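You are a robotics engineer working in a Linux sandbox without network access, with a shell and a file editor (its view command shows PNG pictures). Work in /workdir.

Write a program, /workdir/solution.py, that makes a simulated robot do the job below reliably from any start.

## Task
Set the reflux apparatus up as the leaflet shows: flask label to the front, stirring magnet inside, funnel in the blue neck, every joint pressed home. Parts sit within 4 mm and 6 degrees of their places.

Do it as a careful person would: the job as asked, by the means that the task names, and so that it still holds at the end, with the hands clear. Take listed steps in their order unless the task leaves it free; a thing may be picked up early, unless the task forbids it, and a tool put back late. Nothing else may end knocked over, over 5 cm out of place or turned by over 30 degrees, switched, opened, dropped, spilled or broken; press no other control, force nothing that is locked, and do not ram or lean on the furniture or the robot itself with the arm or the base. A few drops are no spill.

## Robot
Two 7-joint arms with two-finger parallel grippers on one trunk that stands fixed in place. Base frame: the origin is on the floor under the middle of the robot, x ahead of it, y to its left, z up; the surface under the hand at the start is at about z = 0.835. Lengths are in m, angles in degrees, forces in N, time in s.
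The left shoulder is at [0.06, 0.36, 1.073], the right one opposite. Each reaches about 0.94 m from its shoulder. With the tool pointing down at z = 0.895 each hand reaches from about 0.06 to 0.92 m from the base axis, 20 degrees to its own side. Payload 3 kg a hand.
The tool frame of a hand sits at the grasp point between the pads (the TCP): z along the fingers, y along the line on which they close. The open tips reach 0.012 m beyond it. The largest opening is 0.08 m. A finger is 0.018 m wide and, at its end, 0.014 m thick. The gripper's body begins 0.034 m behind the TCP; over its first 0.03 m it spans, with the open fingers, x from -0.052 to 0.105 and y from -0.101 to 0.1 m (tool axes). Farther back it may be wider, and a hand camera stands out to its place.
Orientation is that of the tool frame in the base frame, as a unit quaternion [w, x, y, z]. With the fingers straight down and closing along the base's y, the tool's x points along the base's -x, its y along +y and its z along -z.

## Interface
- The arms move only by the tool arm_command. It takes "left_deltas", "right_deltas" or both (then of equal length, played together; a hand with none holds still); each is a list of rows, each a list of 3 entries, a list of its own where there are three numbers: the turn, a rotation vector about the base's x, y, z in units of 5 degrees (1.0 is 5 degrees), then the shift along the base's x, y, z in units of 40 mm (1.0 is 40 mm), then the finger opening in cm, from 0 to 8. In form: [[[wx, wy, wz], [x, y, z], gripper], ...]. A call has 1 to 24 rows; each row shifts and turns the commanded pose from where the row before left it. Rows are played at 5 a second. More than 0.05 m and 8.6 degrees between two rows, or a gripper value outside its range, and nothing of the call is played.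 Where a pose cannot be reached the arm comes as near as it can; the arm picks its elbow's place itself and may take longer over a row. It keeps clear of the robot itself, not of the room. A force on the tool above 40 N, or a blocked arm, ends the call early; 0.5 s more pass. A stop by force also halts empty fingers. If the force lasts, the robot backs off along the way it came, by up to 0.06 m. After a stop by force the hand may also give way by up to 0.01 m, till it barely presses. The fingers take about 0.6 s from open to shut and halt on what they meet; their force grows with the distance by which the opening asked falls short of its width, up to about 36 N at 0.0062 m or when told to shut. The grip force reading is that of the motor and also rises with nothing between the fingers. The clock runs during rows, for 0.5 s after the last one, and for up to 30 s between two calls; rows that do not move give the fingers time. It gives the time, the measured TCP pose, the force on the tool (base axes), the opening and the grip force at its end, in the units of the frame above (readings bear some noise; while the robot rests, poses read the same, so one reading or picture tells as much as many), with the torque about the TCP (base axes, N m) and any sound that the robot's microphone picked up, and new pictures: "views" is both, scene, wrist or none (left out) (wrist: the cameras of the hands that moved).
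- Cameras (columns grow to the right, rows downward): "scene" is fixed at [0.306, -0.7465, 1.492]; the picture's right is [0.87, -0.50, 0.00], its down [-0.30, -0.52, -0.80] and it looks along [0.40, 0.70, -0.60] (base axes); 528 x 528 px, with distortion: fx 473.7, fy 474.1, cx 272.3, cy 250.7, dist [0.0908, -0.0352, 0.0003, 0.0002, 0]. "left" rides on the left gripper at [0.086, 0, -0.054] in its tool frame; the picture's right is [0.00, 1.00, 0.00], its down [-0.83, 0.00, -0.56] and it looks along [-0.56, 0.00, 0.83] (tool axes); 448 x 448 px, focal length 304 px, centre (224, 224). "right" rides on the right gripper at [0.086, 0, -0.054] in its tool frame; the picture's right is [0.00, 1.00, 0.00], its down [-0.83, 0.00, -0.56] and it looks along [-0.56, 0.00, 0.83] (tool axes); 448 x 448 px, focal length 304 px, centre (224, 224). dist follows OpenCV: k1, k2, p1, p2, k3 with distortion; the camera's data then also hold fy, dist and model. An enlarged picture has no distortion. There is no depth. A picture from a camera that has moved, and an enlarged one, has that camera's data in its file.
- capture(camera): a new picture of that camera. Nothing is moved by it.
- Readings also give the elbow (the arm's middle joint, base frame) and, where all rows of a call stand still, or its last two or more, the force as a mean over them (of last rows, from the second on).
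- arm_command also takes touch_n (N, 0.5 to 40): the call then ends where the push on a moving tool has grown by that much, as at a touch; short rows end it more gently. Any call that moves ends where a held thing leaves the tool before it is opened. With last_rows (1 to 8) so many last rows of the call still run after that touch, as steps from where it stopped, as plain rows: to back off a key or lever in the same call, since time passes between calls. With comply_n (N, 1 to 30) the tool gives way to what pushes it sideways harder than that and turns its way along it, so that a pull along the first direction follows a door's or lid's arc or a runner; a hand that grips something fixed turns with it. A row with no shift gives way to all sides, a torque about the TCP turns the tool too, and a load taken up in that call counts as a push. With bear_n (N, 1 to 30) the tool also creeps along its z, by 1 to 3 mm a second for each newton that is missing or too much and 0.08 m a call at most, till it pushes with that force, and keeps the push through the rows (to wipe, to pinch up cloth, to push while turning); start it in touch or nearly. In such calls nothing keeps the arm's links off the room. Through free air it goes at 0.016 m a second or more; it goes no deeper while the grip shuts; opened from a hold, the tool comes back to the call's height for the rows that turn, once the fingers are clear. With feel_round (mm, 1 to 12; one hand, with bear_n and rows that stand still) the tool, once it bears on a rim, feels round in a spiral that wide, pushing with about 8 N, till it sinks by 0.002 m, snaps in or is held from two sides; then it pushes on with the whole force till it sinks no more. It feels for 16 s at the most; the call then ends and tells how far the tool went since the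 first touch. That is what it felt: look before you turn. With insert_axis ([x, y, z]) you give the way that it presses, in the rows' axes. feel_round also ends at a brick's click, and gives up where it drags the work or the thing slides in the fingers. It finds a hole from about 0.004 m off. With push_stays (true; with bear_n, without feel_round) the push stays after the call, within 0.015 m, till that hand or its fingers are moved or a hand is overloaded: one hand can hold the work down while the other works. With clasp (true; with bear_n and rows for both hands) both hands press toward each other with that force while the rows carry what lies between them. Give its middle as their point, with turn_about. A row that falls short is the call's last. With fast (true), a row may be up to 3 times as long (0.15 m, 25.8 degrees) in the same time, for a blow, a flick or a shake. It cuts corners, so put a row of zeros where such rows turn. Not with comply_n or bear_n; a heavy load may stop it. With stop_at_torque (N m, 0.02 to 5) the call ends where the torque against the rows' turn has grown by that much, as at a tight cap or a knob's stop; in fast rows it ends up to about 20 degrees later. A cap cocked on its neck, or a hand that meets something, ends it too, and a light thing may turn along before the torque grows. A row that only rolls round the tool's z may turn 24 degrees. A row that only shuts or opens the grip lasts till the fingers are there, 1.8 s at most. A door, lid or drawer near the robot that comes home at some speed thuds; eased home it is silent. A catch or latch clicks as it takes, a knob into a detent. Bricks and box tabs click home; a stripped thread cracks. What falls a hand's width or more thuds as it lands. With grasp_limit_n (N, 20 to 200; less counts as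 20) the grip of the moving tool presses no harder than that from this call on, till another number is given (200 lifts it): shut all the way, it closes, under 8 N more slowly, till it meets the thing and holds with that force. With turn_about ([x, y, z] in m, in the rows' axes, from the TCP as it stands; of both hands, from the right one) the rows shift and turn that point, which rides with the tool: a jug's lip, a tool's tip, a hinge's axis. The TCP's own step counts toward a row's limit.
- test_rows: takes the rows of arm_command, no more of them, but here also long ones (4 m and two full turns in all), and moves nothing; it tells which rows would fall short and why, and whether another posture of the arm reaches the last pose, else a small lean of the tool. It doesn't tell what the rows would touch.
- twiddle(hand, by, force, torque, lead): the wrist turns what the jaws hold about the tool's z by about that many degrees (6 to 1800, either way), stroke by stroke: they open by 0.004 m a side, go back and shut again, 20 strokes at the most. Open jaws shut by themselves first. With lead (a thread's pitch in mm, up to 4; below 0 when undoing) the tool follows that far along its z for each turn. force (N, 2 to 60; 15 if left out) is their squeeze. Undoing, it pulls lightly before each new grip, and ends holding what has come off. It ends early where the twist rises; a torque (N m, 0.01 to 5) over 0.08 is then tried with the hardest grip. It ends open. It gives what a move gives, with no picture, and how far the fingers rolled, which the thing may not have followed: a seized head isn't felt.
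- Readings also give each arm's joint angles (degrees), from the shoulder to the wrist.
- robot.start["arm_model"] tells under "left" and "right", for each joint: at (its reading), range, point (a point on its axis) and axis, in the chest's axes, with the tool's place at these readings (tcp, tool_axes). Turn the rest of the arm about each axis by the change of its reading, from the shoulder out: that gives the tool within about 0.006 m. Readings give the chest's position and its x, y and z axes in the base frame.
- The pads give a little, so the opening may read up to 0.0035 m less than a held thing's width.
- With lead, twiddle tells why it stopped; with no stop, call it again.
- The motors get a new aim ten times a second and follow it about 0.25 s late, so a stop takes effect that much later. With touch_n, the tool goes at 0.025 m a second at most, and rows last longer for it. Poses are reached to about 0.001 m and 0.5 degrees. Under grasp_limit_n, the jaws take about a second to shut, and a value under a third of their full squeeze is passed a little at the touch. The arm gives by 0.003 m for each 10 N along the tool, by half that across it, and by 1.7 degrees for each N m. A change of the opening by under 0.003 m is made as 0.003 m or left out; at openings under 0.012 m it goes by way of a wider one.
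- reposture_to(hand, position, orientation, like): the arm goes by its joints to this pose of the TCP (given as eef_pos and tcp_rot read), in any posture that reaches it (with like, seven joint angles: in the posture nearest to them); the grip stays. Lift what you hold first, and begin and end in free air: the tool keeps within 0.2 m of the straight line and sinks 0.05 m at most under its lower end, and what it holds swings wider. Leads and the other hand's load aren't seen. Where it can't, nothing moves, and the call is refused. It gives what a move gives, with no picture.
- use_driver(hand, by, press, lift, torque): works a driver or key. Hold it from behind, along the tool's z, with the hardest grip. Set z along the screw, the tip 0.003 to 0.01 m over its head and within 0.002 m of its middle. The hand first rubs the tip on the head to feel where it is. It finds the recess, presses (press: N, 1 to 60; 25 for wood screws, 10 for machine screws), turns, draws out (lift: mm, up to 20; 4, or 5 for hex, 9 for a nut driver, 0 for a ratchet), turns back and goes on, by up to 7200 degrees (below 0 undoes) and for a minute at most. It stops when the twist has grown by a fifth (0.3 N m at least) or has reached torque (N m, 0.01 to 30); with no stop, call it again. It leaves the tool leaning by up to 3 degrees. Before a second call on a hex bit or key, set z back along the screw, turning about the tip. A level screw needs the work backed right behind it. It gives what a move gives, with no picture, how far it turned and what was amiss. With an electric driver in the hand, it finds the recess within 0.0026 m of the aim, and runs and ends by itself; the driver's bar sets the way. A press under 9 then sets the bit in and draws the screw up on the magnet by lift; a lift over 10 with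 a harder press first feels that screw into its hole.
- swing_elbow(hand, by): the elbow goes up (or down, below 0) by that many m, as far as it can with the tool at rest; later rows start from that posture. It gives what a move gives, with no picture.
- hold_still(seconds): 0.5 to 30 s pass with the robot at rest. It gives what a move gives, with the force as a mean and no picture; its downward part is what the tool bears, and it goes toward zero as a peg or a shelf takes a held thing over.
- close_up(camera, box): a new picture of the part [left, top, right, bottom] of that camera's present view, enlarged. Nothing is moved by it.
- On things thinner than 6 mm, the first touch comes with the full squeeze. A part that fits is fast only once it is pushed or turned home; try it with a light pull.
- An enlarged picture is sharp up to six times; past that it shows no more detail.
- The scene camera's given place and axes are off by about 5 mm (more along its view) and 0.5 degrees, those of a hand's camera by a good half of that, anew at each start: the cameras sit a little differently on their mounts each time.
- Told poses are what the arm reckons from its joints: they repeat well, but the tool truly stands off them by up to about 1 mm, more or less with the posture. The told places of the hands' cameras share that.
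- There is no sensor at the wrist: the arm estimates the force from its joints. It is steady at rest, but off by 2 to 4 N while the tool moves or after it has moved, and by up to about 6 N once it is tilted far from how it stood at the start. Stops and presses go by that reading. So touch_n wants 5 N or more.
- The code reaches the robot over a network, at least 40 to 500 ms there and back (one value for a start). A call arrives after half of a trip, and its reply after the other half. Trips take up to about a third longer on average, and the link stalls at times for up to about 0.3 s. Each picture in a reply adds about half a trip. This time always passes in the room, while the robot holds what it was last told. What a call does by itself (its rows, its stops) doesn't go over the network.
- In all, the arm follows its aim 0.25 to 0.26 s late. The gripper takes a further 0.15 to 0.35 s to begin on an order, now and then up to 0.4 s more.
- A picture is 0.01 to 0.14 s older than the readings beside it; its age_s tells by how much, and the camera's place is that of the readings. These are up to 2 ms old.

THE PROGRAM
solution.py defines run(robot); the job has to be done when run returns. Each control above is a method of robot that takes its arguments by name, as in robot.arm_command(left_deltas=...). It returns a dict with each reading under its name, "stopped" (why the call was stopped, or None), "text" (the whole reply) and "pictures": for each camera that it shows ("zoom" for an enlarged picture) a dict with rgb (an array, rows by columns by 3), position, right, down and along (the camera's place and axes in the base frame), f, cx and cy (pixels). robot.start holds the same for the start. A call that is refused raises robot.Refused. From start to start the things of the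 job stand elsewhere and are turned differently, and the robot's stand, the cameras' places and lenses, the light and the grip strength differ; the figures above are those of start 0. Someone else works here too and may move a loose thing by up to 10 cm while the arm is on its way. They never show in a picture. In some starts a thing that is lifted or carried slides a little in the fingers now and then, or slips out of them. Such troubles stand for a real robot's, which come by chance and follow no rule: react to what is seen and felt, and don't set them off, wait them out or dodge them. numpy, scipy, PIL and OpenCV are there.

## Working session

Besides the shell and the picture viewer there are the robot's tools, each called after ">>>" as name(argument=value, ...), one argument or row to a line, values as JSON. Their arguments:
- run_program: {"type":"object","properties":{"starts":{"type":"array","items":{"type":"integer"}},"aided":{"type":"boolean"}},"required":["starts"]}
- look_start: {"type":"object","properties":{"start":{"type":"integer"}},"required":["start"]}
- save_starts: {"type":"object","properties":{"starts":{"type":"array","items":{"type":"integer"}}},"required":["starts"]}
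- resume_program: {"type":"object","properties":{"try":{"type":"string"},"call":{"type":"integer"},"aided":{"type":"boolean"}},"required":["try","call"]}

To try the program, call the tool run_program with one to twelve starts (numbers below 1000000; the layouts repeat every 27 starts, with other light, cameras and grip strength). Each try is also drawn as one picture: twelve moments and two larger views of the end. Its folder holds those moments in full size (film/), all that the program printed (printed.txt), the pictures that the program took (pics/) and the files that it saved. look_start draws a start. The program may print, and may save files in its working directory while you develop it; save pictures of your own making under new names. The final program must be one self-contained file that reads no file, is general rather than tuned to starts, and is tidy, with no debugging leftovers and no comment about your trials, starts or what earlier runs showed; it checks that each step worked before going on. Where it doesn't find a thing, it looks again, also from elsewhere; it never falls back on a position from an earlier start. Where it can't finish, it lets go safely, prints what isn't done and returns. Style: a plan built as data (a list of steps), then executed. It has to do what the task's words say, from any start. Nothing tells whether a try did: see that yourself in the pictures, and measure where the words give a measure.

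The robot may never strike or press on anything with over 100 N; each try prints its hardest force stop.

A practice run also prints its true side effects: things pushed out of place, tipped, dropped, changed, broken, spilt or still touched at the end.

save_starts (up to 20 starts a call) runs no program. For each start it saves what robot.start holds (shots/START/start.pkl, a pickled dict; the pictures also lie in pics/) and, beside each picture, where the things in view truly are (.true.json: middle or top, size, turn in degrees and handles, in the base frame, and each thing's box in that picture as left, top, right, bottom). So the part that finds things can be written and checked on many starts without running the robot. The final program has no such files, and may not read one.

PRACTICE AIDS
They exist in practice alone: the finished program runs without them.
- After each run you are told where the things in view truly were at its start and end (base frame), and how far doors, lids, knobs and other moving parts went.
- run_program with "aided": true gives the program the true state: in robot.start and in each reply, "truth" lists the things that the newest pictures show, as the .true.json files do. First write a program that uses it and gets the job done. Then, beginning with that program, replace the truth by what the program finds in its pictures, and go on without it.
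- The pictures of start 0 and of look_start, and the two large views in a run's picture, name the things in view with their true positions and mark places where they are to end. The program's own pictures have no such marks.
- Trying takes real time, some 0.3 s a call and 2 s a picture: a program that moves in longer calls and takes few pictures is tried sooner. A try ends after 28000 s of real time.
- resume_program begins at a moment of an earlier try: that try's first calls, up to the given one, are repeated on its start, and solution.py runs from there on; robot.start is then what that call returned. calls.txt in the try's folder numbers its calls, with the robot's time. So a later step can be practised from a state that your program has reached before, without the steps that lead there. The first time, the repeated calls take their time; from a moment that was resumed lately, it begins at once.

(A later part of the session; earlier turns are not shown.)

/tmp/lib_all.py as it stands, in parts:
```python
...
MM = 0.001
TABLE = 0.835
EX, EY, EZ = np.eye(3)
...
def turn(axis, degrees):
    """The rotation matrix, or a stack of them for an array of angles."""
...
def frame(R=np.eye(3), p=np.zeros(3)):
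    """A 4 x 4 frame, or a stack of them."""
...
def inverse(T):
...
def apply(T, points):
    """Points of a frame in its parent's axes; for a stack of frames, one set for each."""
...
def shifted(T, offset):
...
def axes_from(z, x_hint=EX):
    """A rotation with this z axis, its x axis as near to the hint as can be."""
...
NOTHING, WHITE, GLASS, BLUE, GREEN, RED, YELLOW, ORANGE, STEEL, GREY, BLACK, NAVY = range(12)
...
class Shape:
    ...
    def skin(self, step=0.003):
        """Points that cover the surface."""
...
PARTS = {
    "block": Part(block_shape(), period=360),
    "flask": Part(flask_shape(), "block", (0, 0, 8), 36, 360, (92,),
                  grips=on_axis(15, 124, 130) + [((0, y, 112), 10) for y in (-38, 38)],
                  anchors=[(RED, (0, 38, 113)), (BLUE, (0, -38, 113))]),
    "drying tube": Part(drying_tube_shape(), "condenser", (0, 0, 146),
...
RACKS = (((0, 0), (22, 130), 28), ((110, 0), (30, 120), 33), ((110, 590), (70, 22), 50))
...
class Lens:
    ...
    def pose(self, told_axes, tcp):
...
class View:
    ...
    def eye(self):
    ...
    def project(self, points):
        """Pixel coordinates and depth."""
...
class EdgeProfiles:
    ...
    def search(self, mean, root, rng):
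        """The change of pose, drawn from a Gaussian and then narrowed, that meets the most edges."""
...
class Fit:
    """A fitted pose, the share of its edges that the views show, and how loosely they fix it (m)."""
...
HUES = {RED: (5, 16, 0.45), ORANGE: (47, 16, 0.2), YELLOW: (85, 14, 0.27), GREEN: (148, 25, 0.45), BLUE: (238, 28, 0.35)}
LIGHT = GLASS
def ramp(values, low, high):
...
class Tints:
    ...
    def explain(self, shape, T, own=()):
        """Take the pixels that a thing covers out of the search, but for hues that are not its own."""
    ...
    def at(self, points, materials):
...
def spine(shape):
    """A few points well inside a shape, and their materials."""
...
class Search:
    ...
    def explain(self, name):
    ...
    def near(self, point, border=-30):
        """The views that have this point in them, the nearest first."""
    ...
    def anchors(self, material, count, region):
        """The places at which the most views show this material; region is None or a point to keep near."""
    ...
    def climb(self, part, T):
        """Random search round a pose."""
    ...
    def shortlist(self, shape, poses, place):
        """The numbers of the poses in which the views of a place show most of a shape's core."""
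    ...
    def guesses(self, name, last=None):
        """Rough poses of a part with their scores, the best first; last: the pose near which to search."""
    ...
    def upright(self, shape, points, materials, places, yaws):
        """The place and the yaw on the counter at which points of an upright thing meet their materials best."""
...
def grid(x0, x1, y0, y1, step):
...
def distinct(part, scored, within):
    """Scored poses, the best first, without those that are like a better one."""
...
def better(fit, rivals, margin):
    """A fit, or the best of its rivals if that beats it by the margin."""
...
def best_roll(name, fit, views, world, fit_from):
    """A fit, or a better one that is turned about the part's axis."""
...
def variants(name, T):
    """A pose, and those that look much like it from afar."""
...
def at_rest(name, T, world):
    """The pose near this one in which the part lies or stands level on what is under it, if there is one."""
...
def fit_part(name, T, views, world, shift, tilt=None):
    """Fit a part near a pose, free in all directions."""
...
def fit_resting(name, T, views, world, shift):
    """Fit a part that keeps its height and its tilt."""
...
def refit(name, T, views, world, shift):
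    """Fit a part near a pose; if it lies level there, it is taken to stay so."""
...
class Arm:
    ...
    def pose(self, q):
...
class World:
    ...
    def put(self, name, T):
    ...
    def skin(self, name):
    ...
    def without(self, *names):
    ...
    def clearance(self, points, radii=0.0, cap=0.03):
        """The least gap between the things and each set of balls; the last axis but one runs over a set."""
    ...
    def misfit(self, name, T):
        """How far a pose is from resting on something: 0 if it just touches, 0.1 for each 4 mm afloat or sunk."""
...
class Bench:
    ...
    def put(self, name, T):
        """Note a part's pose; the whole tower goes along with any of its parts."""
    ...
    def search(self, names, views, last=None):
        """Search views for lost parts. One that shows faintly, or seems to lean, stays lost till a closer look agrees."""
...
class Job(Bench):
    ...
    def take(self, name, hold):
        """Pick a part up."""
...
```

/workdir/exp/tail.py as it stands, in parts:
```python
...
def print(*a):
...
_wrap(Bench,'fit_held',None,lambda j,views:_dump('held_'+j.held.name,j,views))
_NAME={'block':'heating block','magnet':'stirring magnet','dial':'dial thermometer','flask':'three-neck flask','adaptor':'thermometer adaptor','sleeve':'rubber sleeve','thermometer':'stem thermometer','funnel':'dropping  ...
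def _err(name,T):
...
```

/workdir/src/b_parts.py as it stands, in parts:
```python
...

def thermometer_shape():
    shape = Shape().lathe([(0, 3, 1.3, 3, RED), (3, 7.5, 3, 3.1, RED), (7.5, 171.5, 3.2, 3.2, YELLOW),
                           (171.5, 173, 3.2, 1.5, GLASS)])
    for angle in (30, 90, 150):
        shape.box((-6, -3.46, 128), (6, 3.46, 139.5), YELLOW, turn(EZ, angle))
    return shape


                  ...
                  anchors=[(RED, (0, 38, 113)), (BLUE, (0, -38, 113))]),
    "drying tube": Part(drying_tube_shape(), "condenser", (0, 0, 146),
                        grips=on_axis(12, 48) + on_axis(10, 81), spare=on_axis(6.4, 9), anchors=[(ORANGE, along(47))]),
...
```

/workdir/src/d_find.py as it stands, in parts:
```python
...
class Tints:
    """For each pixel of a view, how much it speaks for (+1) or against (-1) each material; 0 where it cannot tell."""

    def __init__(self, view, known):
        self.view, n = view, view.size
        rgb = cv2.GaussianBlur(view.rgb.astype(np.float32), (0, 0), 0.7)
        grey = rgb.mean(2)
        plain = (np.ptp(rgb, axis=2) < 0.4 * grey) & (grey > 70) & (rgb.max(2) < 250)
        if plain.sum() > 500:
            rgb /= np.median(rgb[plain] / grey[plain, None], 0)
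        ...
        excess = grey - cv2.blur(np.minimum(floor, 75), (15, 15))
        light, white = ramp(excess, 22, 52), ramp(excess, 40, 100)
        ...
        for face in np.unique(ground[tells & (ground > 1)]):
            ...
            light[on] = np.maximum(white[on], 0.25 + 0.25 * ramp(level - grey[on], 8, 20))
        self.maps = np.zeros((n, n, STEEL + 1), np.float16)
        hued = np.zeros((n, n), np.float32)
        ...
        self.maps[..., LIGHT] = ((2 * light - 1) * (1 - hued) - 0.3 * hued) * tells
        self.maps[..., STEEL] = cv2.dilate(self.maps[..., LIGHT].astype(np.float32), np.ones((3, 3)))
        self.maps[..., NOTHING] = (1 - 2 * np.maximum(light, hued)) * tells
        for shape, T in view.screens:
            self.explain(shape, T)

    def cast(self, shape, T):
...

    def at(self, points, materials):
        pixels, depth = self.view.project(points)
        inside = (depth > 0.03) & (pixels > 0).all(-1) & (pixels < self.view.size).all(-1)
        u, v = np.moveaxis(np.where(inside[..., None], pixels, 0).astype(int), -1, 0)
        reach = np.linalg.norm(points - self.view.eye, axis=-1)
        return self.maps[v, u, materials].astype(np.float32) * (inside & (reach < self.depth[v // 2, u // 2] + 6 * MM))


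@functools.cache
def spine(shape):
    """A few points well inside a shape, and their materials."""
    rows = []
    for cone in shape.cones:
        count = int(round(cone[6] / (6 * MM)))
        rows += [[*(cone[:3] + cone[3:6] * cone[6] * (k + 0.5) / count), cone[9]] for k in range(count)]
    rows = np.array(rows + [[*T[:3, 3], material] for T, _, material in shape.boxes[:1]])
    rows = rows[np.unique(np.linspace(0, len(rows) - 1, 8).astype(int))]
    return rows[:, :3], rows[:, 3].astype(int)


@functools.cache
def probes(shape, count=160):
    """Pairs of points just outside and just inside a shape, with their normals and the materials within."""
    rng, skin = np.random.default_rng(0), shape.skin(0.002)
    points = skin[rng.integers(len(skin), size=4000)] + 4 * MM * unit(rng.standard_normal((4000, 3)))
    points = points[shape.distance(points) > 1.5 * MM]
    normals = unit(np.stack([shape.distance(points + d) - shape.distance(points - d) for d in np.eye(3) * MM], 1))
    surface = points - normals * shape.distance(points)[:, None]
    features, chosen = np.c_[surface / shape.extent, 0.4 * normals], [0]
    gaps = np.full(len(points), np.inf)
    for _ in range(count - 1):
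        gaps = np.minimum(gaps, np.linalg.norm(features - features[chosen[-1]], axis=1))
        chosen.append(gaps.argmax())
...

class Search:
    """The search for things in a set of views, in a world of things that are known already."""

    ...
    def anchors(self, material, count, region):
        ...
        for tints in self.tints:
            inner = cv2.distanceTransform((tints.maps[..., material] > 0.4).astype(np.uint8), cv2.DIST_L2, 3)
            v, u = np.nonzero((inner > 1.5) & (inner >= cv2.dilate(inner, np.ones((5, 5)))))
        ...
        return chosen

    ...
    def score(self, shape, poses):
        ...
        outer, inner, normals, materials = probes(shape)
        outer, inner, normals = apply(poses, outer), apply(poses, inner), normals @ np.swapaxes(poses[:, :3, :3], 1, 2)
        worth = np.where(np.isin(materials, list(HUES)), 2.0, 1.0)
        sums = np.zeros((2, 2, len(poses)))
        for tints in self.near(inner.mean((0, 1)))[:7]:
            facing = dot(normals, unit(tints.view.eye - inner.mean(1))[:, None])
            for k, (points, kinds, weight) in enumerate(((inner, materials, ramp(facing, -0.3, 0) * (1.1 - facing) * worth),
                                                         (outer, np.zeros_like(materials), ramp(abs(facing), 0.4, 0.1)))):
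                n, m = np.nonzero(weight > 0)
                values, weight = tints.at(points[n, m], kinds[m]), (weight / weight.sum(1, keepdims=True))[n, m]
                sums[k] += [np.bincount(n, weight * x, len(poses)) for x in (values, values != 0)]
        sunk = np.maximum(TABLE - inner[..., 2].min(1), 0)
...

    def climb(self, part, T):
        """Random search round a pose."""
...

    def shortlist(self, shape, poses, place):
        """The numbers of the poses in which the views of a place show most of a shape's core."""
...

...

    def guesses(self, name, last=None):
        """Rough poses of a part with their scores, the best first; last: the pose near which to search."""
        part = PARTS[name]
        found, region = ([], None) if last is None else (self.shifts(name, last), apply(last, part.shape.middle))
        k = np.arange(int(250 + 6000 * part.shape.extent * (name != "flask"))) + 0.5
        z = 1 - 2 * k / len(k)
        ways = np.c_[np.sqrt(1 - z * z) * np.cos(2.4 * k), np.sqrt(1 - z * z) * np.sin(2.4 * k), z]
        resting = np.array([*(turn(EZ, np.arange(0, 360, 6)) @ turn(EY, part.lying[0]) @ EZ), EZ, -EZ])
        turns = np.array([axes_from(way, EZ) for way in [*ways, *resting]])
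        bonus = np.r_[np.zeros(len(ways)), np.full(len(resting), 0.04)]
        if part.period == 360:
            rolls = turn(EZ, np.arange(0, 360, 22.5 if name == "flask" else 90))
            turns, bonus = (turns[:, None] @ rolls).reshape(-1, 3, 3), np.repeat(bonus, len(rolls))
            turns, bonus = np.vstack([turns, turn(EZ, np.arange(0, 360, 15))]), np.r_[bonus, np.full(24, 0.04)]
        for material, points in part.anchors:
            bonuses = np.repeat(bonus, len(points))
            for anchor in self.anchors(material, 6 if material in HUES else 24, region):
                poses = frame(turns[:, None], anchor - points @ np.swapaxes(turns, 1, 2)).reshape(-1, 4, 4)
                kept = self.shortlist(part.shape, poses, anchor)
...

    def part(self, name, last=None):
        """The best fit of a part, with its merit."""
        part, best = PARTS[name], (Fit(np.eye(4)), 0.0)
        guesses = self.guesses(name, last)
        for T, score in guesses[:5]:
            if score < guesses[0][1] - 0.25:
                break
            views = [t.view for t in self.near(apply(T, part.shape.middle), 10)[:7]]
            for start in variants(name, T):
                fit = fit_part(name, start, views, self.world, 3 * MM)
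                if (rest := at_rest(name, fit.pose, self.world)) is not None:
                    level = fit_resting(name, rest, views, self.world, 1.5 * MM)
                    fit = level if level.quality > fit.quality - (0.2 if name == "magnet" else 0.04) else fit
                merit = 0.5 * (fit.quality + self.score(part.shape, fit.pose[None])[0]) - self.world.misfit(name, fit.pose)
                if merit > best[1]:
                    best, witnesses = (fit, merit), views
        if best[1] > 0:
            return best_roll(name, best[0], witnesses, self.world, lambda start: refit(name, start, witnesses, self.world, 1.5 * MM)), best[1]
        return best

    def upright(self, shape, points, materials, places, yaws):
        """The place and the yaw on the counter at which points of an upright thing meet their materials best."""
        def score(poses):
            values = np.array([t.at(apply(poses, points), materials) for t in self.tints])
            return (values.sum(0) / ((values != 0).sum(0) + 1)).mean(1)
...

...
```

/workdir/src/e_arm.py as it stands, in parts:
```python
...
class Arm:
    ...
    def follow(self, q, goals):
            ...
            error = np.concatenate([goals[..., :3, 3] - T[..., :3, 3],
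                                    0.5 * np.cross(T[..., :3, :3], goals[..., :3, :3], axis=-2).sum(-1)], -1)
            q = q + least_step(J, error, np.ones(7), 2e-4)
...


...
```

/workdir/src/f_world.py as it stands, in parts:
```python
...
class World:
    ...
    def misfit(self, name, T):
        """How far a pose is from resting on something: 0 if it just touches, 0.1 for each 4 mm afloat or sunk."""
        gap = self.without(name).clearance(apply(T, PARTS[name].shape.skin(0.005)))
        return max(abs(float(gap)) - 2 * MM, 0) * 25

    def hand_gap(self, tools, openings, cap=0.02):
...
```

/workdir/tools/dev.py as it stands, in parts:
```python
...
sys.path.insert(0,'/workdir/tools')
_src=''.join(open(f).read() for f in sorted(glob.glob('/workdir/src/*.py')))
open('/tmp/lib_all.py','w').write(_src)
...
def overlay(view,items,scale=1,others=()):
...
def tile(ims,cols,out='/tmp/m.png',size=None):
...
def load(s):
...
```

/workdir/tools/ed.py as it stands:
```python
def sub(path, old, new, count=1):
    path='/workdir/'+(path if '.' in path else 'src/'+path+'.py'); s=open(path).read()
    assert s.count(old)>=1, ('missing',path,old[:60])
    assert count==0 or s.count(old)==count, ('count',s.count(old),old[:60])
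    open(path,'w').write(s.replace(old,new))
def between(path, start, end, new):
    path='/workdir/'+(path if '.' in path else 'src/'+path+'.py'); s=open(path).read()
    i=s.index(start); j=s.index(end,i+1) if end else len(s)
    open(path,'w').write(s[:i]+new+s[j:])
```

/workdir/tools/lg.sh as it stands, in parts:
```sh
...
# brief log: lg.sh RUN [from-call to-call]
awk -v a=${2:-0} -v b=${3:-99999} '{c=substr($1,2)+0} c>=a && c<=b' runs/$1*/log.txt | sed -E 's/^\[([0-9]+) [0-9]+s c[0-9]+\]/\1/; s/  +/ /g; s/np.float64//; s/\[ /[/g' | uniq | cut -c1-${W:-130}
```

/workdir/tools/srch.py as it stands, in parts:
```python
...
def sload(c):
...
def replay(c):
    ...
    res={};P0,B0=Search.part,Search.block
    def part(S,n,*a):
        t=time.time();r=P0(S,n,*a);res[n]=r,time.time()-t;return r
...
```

```bash
cd /workdir && cat > /tmp/e.py <<'EOF'
exec(open('/workdir/tools/ed.py').read())
between('d_find','    def climb(','    def shortlist(','''    def climb(self, part, T, level):
        """Random search round a pose; a level one only slides and turns on what it lies on."""
        shape = part.shape
        for shift in (5 * MM, 3 * MM, 1.5 * MM):
            spins = self.rng.standard_normal((160, 3)) * min(0.35, 1.5 * shift / shape.extent) * (not level, not level, 1)
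            moves = self.rng.standard_normal((160, 3)) * shift * ((1, 1, 0.1) if level else 0.7)
            R = Rotation.from_rotvec(spins).as_matrix() @ T[:3, :3]
            if part.period == 360 and shape.extent < 0.095:
                R[::2] = R[::2] @ turn(EZ, self.rng.uniform(0, 360, 80))
            pivot = shape.middle * EZ
            poses = frame(R, apply(T, pivot) + moves - R @ pivot)
            poses[0] = T
            score = self.score(shape, poses)
            T = poses[score.argmax()]
        return T, score.max()

''')
between('d_find','    def guesses(','    def part(','''    def guesses(self, name, last=None):
        """Rough poses of a part with their scores, the best first; last: the pose near which to search."""
        part, room = PARTS[name], self.world.pose("racks")[:3, 3]
        free, level, region = [], [], None
        if last is not None:
            free, region = self.shifts(name, last), apply(last, part.shape.middle)
        turns, feet, resting = orientations(name)
        for material, points in part.anchors:
            for anchor in self.anchors(material, 6 if material in HUES else 24, region):
                poses = frame(turns, anchor - turns @ points[:, None, :, None][..., 0].swapaxes(1, 2)[:, None, :, 0, None][..., 0, None][..., 0])
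        return

''')
between('d_find','    def guesses(','    def part(','''    def guesses(self, name, last=None):
        """Rough poses of a part with their scores, the best first; last: the pose near which to search."""
        part, room = PARTS[name], self.world.pose("racks")[:3, 3]
        free, level, region = [], [], None
        if last is not None:
            free, region = self.shifts(name, last), apply(last, part.shape.middle)
        tumbled, rested, feet = orientations(name)
        for material, points in part.anchors:
            for anchor in self.anchors(material, 6 if material in HUES else 24, region):
                loose, laid = (frame(turns[:, None], anchor - points @ np.swapaxes(turns, 1, 2)) for turns in (tumbled, rested))
                drops = laid[..., 2, 3] + feet[:, None] - room[2] - ground_height(anchor - room)
                laid[..., 2, 3] -= drops
                for found, poses in ((free, loose.reshape(-1, 4, 4)), (level, laid[abs(drops) < 0.015])):
                    found += self.best_of(part.shape, poses, anchor)
        return distinct(part, [self.climb(part, T, found is level) for found in (free, level)
                               for T, _ in distinct(part, found, 6 * MM)[:5]], 5 * MM)

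''')
between('d_find','    def shortlist(','    def guesses(','''    def best_of(self, shape, poses, place):
        """Of many rough poses at a place, the best one with its score, in a list that may be empty."""
        core, materials = spine(shape)
        centres = apply(poses, core)
        kept = np.flatnonzero(centres[..., 2].min(1) > TABLE)
        if len(kept) == 0 or not self.near(place):
            return []
        poses = poses[kept[np.argsort(-sum(t.at(centres[kept], materials).mean(1) for t in self.near(place)))[:150]]]
        score = self.score(shape, poses)
        return [(poses[score.argmax()], score.max())]

    def shifts(self, name, T):
        """The same for a part that has been moved along the counter from a pose."""
        shape = PARTS[name].shape
        places = grid(-0.13, 0.13, -0.13, 0.13, 0.003 + shape.extent / 30)
        drops = {0, round(TABLE - apply(T, shape.skin(0.005))[:, 2].min(), 2)}
        poses = np.vstack([frame(p=np.c_[places, np.full(len(places), drop)]) @ T for drop in drops])
        return self.best_of(shape, poses, apply(T, shape.middle))

''')
sub('d_find','''class Search:
''','''@functools.cache
def orientations(name):
    """A part's orientations of all kinds, those in which it rests on a level face, and its lowest point in these."""
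    part = PARTS[name]
    k = np.arange(int(250 + 6000 * part.shape.extent * (name != "flask"))) + 0.5
    z = 1 - 2 * k / len(k)
    ways = np.c_[np.sqrt(1 - z * z) * np.cos(2.4 * k), np.sqrt(1 - z * z) * np.sin(2.4 * k), z]
    lying = np.vstack([turn(EZ, np.arange(0, 360, 6)) @ turn(EY, tilt) @ EZ for tilt in part.lying])
    rolls = turn(EZ, np.arange(0, 360, 360 if part.period < 360 else 22.5 if name == "flask" else 90))
    tumbled, rested = ((np.array([axes_from(way, EZ) for way in group])[:, None] @ rolls).reshape(-1, 3, 3)
                       for group in (ways, lying))
    spins = turn(EZ, np.arange(0, 360, 15 if part.period == 360 else 360))
    standing = np.vstack([spins, spins @ turn(EX, 180)])
    rested = np.vstack([rested, standing])
    return np.vstack([tumbled, standing]), rested, (rested @ part.shape.skin(0.005).T)[:, 2].min(1)


def ground_height(point):
    """How far over the counter the level face under a point of the room's frame lies."""
    return MM * max(height * (abs(point[:2] / MM - middle) < half).all() for middle, half, height in RACKS)


class Search:
''')
sub('d_find','''                merit = 0.5 * (fit.quality + self.score(part.shape, fit.pose[None])[0]) - self.world.misfit(name, fit.pose)
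''','''                colours = max(self.score(part.shape, fit.pose[None])[0], 0)
                merit = np.sqrt(fit.quality * colours) - self.world.misfit(name, fit.pose)
''')
sub('f_world','''        gap = self.without(name).clearance(apply(T, PARTS[name].shape.skin(0.005)))
        return max(abs(float(gap)) - 2 * MM, 0) * 25
''','''        skin = apply(T, PARTS[name].shape.skin(0.005))
        afloat, sunk = self.without(name, "leaflet", "shelf", "balance").clearance(skin), -self.without(name).clearance(skin)
        return max(afloat - 2 * MM, sunk - 2 * MM, 0) * 25
''')
EOF
python3 /tmp/e.py; cat tools/par.sh; (OMP_NUM_THREADS=1 python3 -W ignore tools/srch.py 036s{15,16,17,18,19,20,21,22,23,24,25,26} > /tmp/a.txt 2>&1 & OMP_NUM_THREADS=1 python3 -W ignore tools/srch.py 035s{31,34,28,30,32,33,35,36,37,38,40,41} > /tmp/b.txt 2>&1; wait); cat /tmp/a.txt /tmp/b.txt
```

```text
#!/bin/bash
# par.sh script extra-args : run on starts 0-11 in two processes
export OMP_NUM_THREADS=1 OPENBLAS_NUM_THREADS=1
f=$1; shift
python3 -W ignore $f 0 1 2 3 4 5 "$@" > /tmp/a.txt 2>&1 &
python3 -W ignore $f 6 7 8 9 10 11 "$@" > /tmp/b.txt 2>&1; wait; cat /tmp/a.txt /tmp/b.txt
Still running in the background as job /tmp/bash_jobs.1000/69922c79e688 (pid 10114).
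```

```bash
cat /tmp/a.txt /tmp/b.txt; uptime
```

```text
036s15 ?flas q0.70 m0.35 e2/0d; ?ther q0.79 m0.67 e1/0d; ?funn q0.58 m0.41 e2/0d; ?dial q0.79 m0.74 e1/0d; 149s
036s16 ?flas q0.75 m0.36 e1/0d; ?ther q0.83 m0.70 e1/0d; !!?stop q0.57 m0.49 e18/90d; ?funn q0.66 m0.33 e0/0d; 152s
036s17 ?flas q0.73 m0.38 e3/0d; ?ther q0.78 m0.65 e2/0d; ?funn q0.58 m0.39 e2/1d; 137s
036s18 ?flas q0.62 m0.31 e2/0d; ?ther q0.78 m0.67 e1/0d; ?funn q0.49 m0.33 e2/1d; 128s
036s19 flas q0.74 m0.43 e3/0d; ?ther q0.79 m0.67 e2/0d; ?funn q0.53 m0.36 e2/1d; !!dial q0.88 m0.81 e4/0d; 123s
036s20 ?flas q0.68 m0.36 e1/0d; ?ther q0.78 m0.61 e2/0d; ?funn q0.59 m0.43 e2/0d; ?magn q0.66 m0.57 e3/0d; 134s
036s21 ?flas q0.71 m0.36 e1/0d; ?ther q0.81 m0.69 e1/0d; 116s
035s31 flas q0.72 m0.44 e1/0d; ?ther q0.82 m0.67 e1/0d; ?funn q0.67 m0.43 e2/1d; 142s
035s34 flas q0.74 m0.47 e1/0d; ?ther q0.76 m0.58 e1/0d; 134s
035s28 flas q0.71 m0.43 e1/0d; ?ther q0.77 m0.56 e2/1d; funn q0.70 m0.48 e1/0d; magn q0.60 m0.48 e1/0d; 141s
035s30 ?flas q0.83 m0.44 e1/0d; ?ther q0.86 m0.70 e1/0d; !!?stop q0.49 m0.43 e17/77d; 125s
035s32 ?flas q0.71 m0.41 e1/0d; ?ther q0.74 m0.61 e2/1d; !!?funn q0.39 m0.14 e33/35d; 142s
035s33 ?flas q0.69 m0.40 e1/0d; ?ther q0.78 m0.60 e1/0d; ?magn q0.71 m0.57 e2/0d; 143s
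035s35 flas q0.73 m0.45 e1/0d; ?ther q0.81 m0.55 e2/1d; 136s
 09:11:56 up 10:59,  0 users,  load average: 2.60, 2.27, 2.42
```

```bash
cd /workdir && kill -- -$(cat /tmp/bash_jobs.1000/69922c79e688/pid); cat > /tmp/t.py <<'EOF'
exec(open('/workdir/tools/srch.py').read())
import cProfile,pstats
sys.argv.append('-v')
cProfile.run("j,V,tr=replay('035s30')",'/tmp/p');s=pstats.Stats('/tmp/p');s.sort_stats('cumtime').print_stats(28)
EOF
cat > /tmp/t2.py <<'EOF'
exec(open('/workdir/tools/srch.py').read())
d,V,W,tr,run=sload('036s16')
print(tr['funnel stopper'])
ck=pickle.load(open('/workdir/runs/036_start16/world.pkl','rb'))['poses']
for n in ('block','flask','drying tube','thermometer','bung'): W.put(n,ck[n])
S=Search(V,W);P=PARTS['stopper']
print(S.anchors(BLUE,6,None))
for T,s in S.guesses('stopper'): print(T[:3,2],apply(T,P.shape.middle),s)
c=np.array(tr['funnel stopper']['centre']);ims=[]
for t in S.near(c,10)[:7]:
    v=t.view;u=v.project(c)[0].astype(int);im=overlay(v,[(P.shape,ck['stopper'])],3);x,y=np.clip(u*3-100,0,448*3-200);ims.append(im[y:y+200,x:x+200])
tile(ims,7)
EOF
(OMP_NUM_THREADS=1 python3 -W ignore /tmp/t.py | cut -c1-400 | grep -v '^$' > /tmp/a.txt & OMP_NUM_THREADS=1 python3 -W ignore /tmp/t2.py; wait); cat /tmp/a.txt
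```

```text
{'name': 'funnel stopper', 'centre': [0.66, -0.338, 0.845], 'size': [0.024, 0.024, 0.035], 'yaw': -72.0, 'tilt': 73, 'foot_top_z': [0.827, 0.864]}
[array([ 0.667, -0.326,  0.847]), array([ 0.661, -0.337,  0.843]), array([ 0.658, -0.349,  0.847]), array([ 0.753, -0.347,  0.879])]
[0.953 0.084 0.292] [ 0.652 -0.329  0.846] 0.46402560145512484
[ 0.195 -0.096 -0.976] [ 0.66  -0.328  0.858] 0.45505981289508973
[-0. -0. -1.] [ 0.665 -0.33   0.853] 0.4049767564348669
[-0.645 -0.702  0.302] [ 0.66  -0.336  0.849] 0.36399142580194327
[0. 0. 1.] [ 0.657 -0.349  0.853] 0.2723130036990568
[ 0.291 -0.389 -0.874] [ 0.754 -0.349  0.882] -0.04698943618061543
[1.    0.009 0.   ] [ 0.745 -0.349  0.88 ] -0.1261705778528704
035s30 bloc q0.75 m0.75 e2/0d; ?flas q0.83 m0.44 e1/0d; dryi q0.64 m0.60 e1/0d; ?ther q0.86 m0.70 e1/0d; bung q0.76 m0.72 e1/0d; !!?stop q0.49 m0.43 e17/77d; slee q0.69 m0.66 e1/1d; cond q0.86 m0.76 e1/0d; funn q0.84 m0.73 e2/0d; adap q0.92 m0.73 e1/0d; dial q0.69 m0.67 e1/0d; magn q0.71 m0.58 e1/0d; 83s
Sat Dec 26 09:13:34 2026    /tmp/p
         13552015 function calls (13551882 primitive calls) in 83.523 seconds
   Ordered by: cumulative time
   List reduced from 482 to 28 due to restriction <28>
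   ncalls  tottime  percall  cumtime  percall filename:lineno(function)
        1    0.000    0.000   83.523   83.523 {built-in method builtins.exec}
        1    0.000    0.000   83.523   83.523 <string>:1(<module>)
        1    0.003    0.003   83.523   83.523 <string>:23(replay)
        1    0.001    0.001   83.449   83.449 /tmp/lib_all.py:2196(search)
       11    0.000    0.000   75.048    6.823 <string>:27(part)
       11    0.004    0.000   75.048    6.823 /tmp/lib_all.py:1070(part)
       11    0.025    0.002   43.839    3.985 /tmp/lib_all.py:1053(guesses)
      100    0.118    0.001   30.035    0.300 /tmp/lib_all.py:690(fit_pose)
      576    5.751    0.010   28.402    0.049 /tmp/lib_all.py:1002(score)
    12792   10.305    0.001   26.761    0.002 /tmp/lib_all.py:891(at)
      262    0.036    0.000   26.023    0.099 /tmp/lib_all.py:1034(best_of)
      348    1.626    0.005   24.428    0.070 /tmp/lib_all.py:616(__init__)
   542869   20.327    0.000   20.327    0.000 {method 'reduce' of 'numpy.ufunc' objects}
       60    0.003    0.000   19.221    0.320 /tmp/lib_all.py:1210(fit_part)
     2463    0.481    0.000   16.190    0.007 /tmp/lib_all.py:583(visible_edges)
       91    0.083    0.001   15.574    0.171 /tmp/lib_all.py:1018(climb)
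      249    0.019    0.000   12.152    0.049 {built-in method builtins.sum}
     2627    0.760    0.000   12.132    0.005 /tmp/lib_all.py:1041(<genexpr>)
       36    0.002    0.000    8.926    0.248 /tmp/lib_all.py:1218(fit_resting)
    22863    4.309    0.000    7.861    0.000 /tmp/lib_all.py:174(cast)
    20438    1.026    0.000    6.688    0.000 /tmp/lib_all.py:558(sees)
       11    0.001    0.000    6.499    0.591 /tmp/lib_all.py:1158(best_roll)
    43274    6.343    0.000    6.404    0.000 /tmp/lib_all.py:541(project)
      100    3.304    0.033    5.407    0.054 /tmp/lib_all.py:645(search)
     2463    1.269    0.001    5.326    0.002 /tmp/lib_all.py:259(outline)
        1    0.009    0.009    4.829    4.829 /tmp/lib_all.py:956(__init__)
    66937    0.094    0.000    4.822    0.000 {method 'all' of 'numpy.ndarray' objects}
```

View /tmp/m.png

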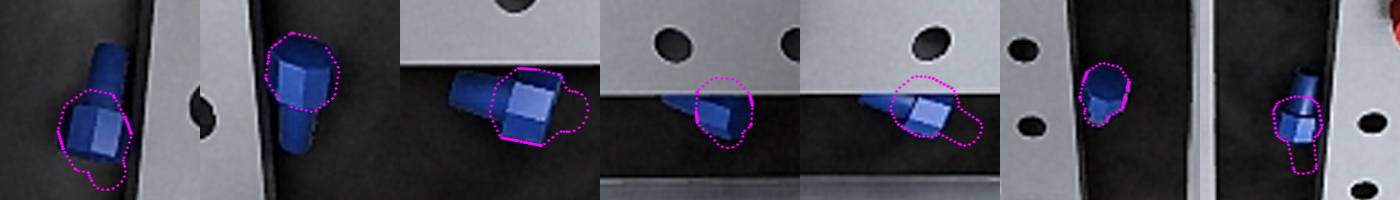

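```bash
cd /workdir && sed -n 1,95p src/a_geom.py; for s in 33 36 37 40; do grep -E 'STEP|END' runs/035_start$s/log.txt | sed -E 's/^\[[0-9]+ [0-9]+s c([0-9]+)\].*/\1/' | tr '\n' ' '; echo; done
```

```text
import collections
import contextlib
import copy
import functools
import itertools
import re

import cv2
import numpy as np
from scipy import ndimage
from scipy.optimize import least_squares
from scipy.spatial import cKDTree
from scipy.spatial.transform import Rotation

# ---------------------------------------------------------------- frames

MM = 0.001
TABLE = 0.835
EX, EY, EZ = np.eye(3)
DOWN = np.diag([-1.0, 1.0, -1.0])
HANDS = ("left", "right")
OTHER = {"left": "right", "right": "left"}
SIDE = {"left": 1.0, "right": -1.0}


def unit(v):
    v = np.asarray(v, float)
    return v / np.maximum(np.linalg.norm(v, axis=-1, keepdims=True), 1e-12)


def dot(a, b):
    return (a * b).sum(-1)


def turn(axis, degrees):
    """The rotation matrix, or a stack of them for an array of angles."""
    cross = np.cross(np.eye(3), unit(axis))
    angle = np.radians(np.asarray(degrees, float))[..., None, None]
    return np.eye(3) + np.sin(angle) * cross + (1 - np.cos(angle)) * (cross @ cross)


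def rotvec(R):
    return Rotation.from_matrix(R).as_rotvec()


def frame(R=np.eye(3), p=np.zeros(3)):
    """A 4 x 4 frame, or a stack of them."""
    R, p = np.asarray(R, float), np.asarray(p, float)
    T = np.zeros(np.broadcast_shapes(R.shape[:-2], p.shape[:-1]) + (4, 4))
    T[..., :3, :3], T[..., :3, 3], T[..., 3, 3] = R, p, 1.0
    return T


def inverse(T):
    R = np.swapaxes(T[..., :3, :3], -1, -2)
    return frame(R, -(R @ T[..., :3, 3:])[..., 0])


def apply(T, points):
    """Points of a frame in its parent's axes; for a stack of frames, one set for each."""
    points = np.asarray(points, float)
    moved = points @ np.swapaxes(T[..., :3, :3], -1, -2)
    return moved + (T[..., :3, 3] if points.ndim == 1 else T[..., None, :3, 3])


def shifted(T, offset):
    return frame(T[..., :3, :3], T[..., :3, 3] + offset)


def backed(T, distance):
    """A tool frame drawn back along its fingers."""
    return shifted(T, -distance * T[..., :3, 2])


def turned_about(T, R, point):
    return frame(R, point - R @ point) @ T


def axes_from(z, x_hint=EX):
    """A rotation with this z axis, its x axis as near to the hint as can be."""
    z = unit(z)
    x = x_hint - z * (z @ x_hint)
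    if np.linalg.norm(x) < 1e-6:
        x = np.cross(z, EY if abs(z[1]) < 0.9 else EZ)
    x = unit(x)
    return np.stack([x, np.cross(z, x), z], 1)


def angle_between(a, b):
    return float(np.degrees(np.arccos(np.clip(unit(a) @ unit(b), -1, 1))))


def angle_about(axis, a, b):
    """The turn (degrees) about a unit axis that takes the direction a toward b."""
    return np.degrees(np.arctan2(dot(np.cross(a, b), axis), dot(a, b) - dot(a, axis) * dot(b, axis)))
2 196 264 280 304 310 332 351 367 390 404 751 765 772 773 
1 169 205 238 249 251 259 278 291 344 409 448 464 478 478 
1 166 225 263 283 289 314 331 370 422 449 490 503 509 509 
1 189 243 262 298 303 331 346 356 405 415 486 494 508 508 
```

```bash
cd /workdir && cat > /tmp/e.py <<'EOF'
exec(open('/workdir/tools/ed.py').read())
import re,glob
sub('a_geom','''def unit(v):
    v = np.asarray(v, float)
    return v / np.maximum(np.linalg.norm(v, axis=-1, keepdims=True), 1e-12)


def dot(a, b):
    return (a * b).sum(-1)
''','''def dot(a, b):
    return np.einsum("...i,...i", a, b)


def cross(a, b):
    a, b, first, second = np.asarray(a), np.asarray(b), [1, 2, 0], [2, 0, 1]
    return a.take(first, -1) * b.take(second, -1) - a.take(second, -1) * b.take(first, -1)


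def norm(v):
    return np.sqrt(dot(v, v))


def unit(v):
    return v / np.maximum(norm(v), 1e-12)[..., None]
''')
sub('a_geom','''    cross = np.cross(np.eye(3), unit(axis))
''','''    skew = cross(np.eye(3), unit(axis))
''')
sub('a_geom','np.sin(angle) * cross + (1 - np.cos(angle)) * (cross @ cross)','np.sin(angle) * skew + (1 - np.cos(angle)) * (skew @ skew)')
sub('a_geom','from scipy.spatial import cKDTree\n','')
sub('e_arm','0.5 * np.cross(T[..., :3, :3], goals[..., :3, :3], axis=-2).sum(-1)','0.5 * sum(cross(T[..., :3, k], goals[..., :3, k]) for k in range(3))')
for f in glob.glob('/workdir/src/*.py'):
    s=open(f).read()
    s=s.replace('np.cross(','cross(')
    out='';i=0
    for m in re.finditer(r'np\.linalg\.norm\(',s):
        if m.start()<i: continue
        d=1;k=m.end()
        while d: d+={'(':1,')':-1}.get(s[k],0);k+=1
        inner=s[m.end():k-1];inner=re.sub(r', axis=(1|-1|2)$','',inner)
        assert 'axis=' not in inner.split(')')[-1],inner
        out+=s[i:m.start()]+'norm('+inner+')';i=k
    open(f,'w').write(out+s[i:])
# search
sub('d_find','np.zeros((n, n, STEEL + 1), np.float16)','np.zeros((n, n, STEEL + 1), np.float32)')
sub('d_find','cv2.dilate(self.maps[..., LIGHT].astype(np.float32), np.ones((3, 3)))','cv2.dilate(self.maps[..., LIGHT], np.ones((3, 3)))')
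sub('d_find','''        for shape, T in view.screens:
            self.explain(shape, T)
''','''        self.maps = (100 * self.maps).astype(np.int8)
        for shape, T in view.screens:
            self.explain(shape, T)
''')
sub('d_find','it speaks for (+1) or against (-1) each','it speaks for (100) or against (-100) each')
sub('d_find','tints.maps[..., material] > 0.4','tints.maps[..., material] > 40')
between('d_find','    def at(self','@functools.cache','''    def at(self, points, materials):
        """How much the pixels of points speak for their materials, from -1 to 1."""
        view = self.view
        x, y, z = (view.pose[:3, :3].T @ points.reshape(-1, 3).T - (view.eye @ view.pose[:3, :3])[:, None]).astype(np.float32)
        scale = np.float32(view.f) / np.maximum(z, np.float32(0.03))
        u, v = (np.clip(w * scale + np.float32(c), 0, view.size - 1).astype(np.int32) for w, c in zip((x, y), view.centre))
        seen = (z > 0.03) & (np.minimum(u, v) > 0) & (np.maximum(u, v) < view.size - 1)
        seen &= np.sqrt(x * x + y * y + z * z) < self.depth.take((v >> 1) * len(self.depth) + (u >> 1)) + 6 * MM
        cells = ((v * view.size + u) * self.maps.shape[2]).reshape(points.shape[:-1]) + materials
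        return self.maps.take(cells) * seen.reshape(cells.shape) * np.float32(0.01)


''')
between('d_find','    def guesses(','    def part(','''    def guesses(self, name, level, last):
        """Rough poses of a part, level ones or any, with their scores, the best first; last: the pose near which to search."""
        part, room = PARTS[name], self.world.pose("racks")[:3, 3]
        found, region = ([], None) if last is None else (self.shifts(name, last), apply(last, part.shape.middle))
        turns, feet = orientations(name, level)
        asides = np.c_[grid(-5, 6, -5, 6, 5), np.zeros(9)] * MM if level else np.zeros((1, 3))
        for material, points in part.anchors:
            for anchor in self.anchors(material, 6 if material in HUES else 24, region):
                poses = frame(turns[:, None], anchor - points @ np.swapaxes(turns, 1, 2))
                drops = level * (poses[..., 2, 3] + feet[:, None] - room[2] - ground_height(anchor - room))
                poses = shifted(poses, -drops[..., None] * EZ)[abs(drops) < 0.015]
                found += self.best_of(part.shape, shifted(poses[:, None], asides).reshape(-1, 4, 4), anchor)
        return distinct(part, [self.climb(part, T, level) for T, _ in distinct(part, found, 6 * MM)[:6]], 5 * MM)

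''')
between('d_find','@functools.cache\ndef orientations','def ground_height','''@functools.cache
def orientations(name, level):
    """The orientations in which a part rests on a level face, or those of all kinds, and its lowest point in each."""
    part = PARTS[name]
    k = np.arange(int(250 + 6000 * part.shape.extent * (name != "flask"))) + 0.5
    z = 1 - 2 * k / len(k)
    ways = np.c_[np.sqrt(1 - z * z) * np.cos(2.4 * k), np.sqrt(1 - z * z) * np.sin(2.4 * k), z]
    if level:
        ways = turn(EZ, np.arange(0, 360, 6 if part.shape.extent > 0.04 else 12)) @ turn(EY, part.lying[0]) @ EZ
    rolls = turn(EZ, np.arange(0, 360, 360 if part.period < 360 else 22.5 if name == "flask" else 90))
    spins = turn(EZ, np.arange(0, 360, 15 if part.period == 360 else 360))
    turns = np.vstack([*(axes_from(way, EZ) @ rolls for way in ways), spins, spins @ turn(EX, 180)])
    return turns, (turns[:, 2] @ part.shape.skin(0.005).T).min(1)


''')
between('d_find','    def part(','    def upright(','''    def part(self, name, last=None):
        """The best fit of a part, with its merit. Unless a level pose is sure, all others are tried too."""
        part, best, witnesses = PARTS[name], (Fit(np.eye(4)), 0.0), []
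        for level in (True, False):
            guesses = self.guesses(name, level, last)
            for T in [T for T, score in guesses[:4] if score > guesses[0][1] - 0.2]:
                views = [t.view for t in self.near(apply(T, part.shape.middle), 10)[:7]]
                for start in variants(name, T):
                    fit = fit_part(name, start, views, self.world, 3 * MM)
                    if (rest := at_rest(name, fit.pose, self.world)) is not None:
                        rested = fit_resting(name, rest, views, self.world, 1.5 * MM)
                        fit = better(rested, [fit], 0.2 if name == "magnet" else 0.04)
                    colours = self.score(part.shape, fit.pose[None])[0]
                    merit = 0.5 * (fit.quality + colours) * ramp(colours, 0, 0.12) - self.world.misfit(name, fit.pose)
                    if merit > best[1]:
                        best, witnesses = (fit, merit), views
            if best[1] > 0.64:
                break
        if witnesses:
            return best_roll(name, best[0], witnesses, self.world,
                             lambda start: refit(name, start, witnesses, self.world, 1.5 * MM)), best[1]
        return best

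''')
sub('d_find','''        poses = poses[kept[np.argsort(-sum(t.at(centres[kept], materials).mean(1) for t in self.near(place)))[:150]]]
''','''        rough = sum(tints.at(centres[kept], materials) for tints in self.near(place)[:8]).sum(1)
        poses = poses[kept[np.argsort(-rough)[:300]]]
''')
sub('d_find','''        outer, inner, normals = apply(poses, outer), apply(poses, inner), normals @ np.swapaxes(poses[:, :3, :3], 1, 2)
''','''        outer, inner = apply(poses, outer), apply(poses, inner)
''')
between('d_find','        for tints in self.near(inner.mean','        sunk = ','''        for tints in self.near(inner.mean((0, 1)))[:7]:
            facing = unit(apply(inverse(poses), tints.view.eye) - shape.middle) @ normals.T
            for k, (points, kinds, weight) in enumerate(((inner, materials, ramp(facing, -0.3, 0) * (1.1 - facing) * worth),
                                                         (outer, NOTHING, ramp(abs(facing), 0.4, 0.1)))):
                values = tints.at(points, kinds)
                sums[k] += [dot(weight, x) / weight.sum(1) for x in (values, values != 0)]
''')
EOF
python3 /tmp/e.py; grep -n 'norm(' src/*.py | grep -E 'norm\([a-z_]+\[:, :2\]|\(points - region' ; cat > /tmp/t.py <<'EOF'
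exec(open('/workdir/tools/srch.py').read())
import cProfile,pstats
sys.argv.append('-v')
cProfile.run("j,V,tr=replay('035s30')",'/tmp/p');s=pstats.Stats('/tmp/p');s.sort_stats('tottime').print_stats(16)
EOF
(OMP_NUM_THREADS=1 python3 -W ignore /tmp/t.py | cut -c1-400 | grep -v '^$' > /tmp/a.txt & OMP_NUM_THREADS=1 python3 -W ignore tools/srch.py 036s16; wait); cat /tmp/a.txt
```

```text
src/d_find.py:211:            points = points[norm((points - region)[:, :2]) < 0.2]
036s16 flas q0.75 m0.46 e1/0d; ?ther q0.83 m0.71 e1/0d; ?funn q0.66 m0.47 e0/0d; 26s
035s30 bloc q0.75 m0.75 e2/0d; ?flas q0.83 m0.53 e1/0d; dryi q0.64 m0.60 e1/0d; ?ther q0.86 m0.74 e1/0d; bung q0.76 m0.73 e1/0d; stop q0.74 m0.70 e2/2d; slee q0.69 m0.65 e1/1d; cond q0.86 m0.77 e1/0d; funn q0.84 m0.74 e2/0d; adap q0.92 m0.75 e1/0d; dial q0.69 m0.67 e1/0d; magn q0.71 m0.60 e1/0d; 25s
Sat Dec 26 09:15:30 2026    /tmp/p
         9056260 function calls (9056171 primitive calls) in 25.277 seconds
   Ordered by: internal time
   List reduced from 481 to 16 due to restriction <16>
   ncalls  tottime  percall  cumtime  percall filename:lineno(function)
   250211    4.927    0.000    4.927    0.000 {method 'reduce' of 'numpy.ufunc' objects}
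     9597    2.567    0.000    3.942    0.000 /tmp/lib_all.py:899(at)
    17580    2.449    0.000    4.639    0.000 /tmp/lib_all.py:181(cast)
     1749    0.809    0.000    3.119    0.002 /tmp/lib_all.py:266(outline)
       66    0.786    0.012    1.168    0.018 /tmp/lib_all.py:652(search)
      246    0.711    0.003   12.949    0.053 /tmp/lib_all.py:623(__init__)
    69493    0.692    0.000    0.829    0.000 /tmp/lib_all.py:66(apply)
    91536    0.661    0.000    0.661    0.000 {method 'take' of 'numpy.ndarray' objects}
   248328    0.625    0.000    0.625    0.000 {built-in method numpy._core._multiarray_umath.c_einsum}
      198    0.622    0.003    0.820    0.004 /tmp/lib_all.py:666(settle)
    13214    0.536    0.000    3.786    0.000 /tmp/lib_all.py:565(sees)
    82916    0.468    0.000    0.468    0.000 {method 'astype' of 'numpy.ndarray' objects}
   247501    0.381    0.000    1.231    0.000 /tmp/lib_all.py:25(dot)
     1643    0.285    0.000    2.342    0.001 /tmp/lib_all.py:557(tones)
```

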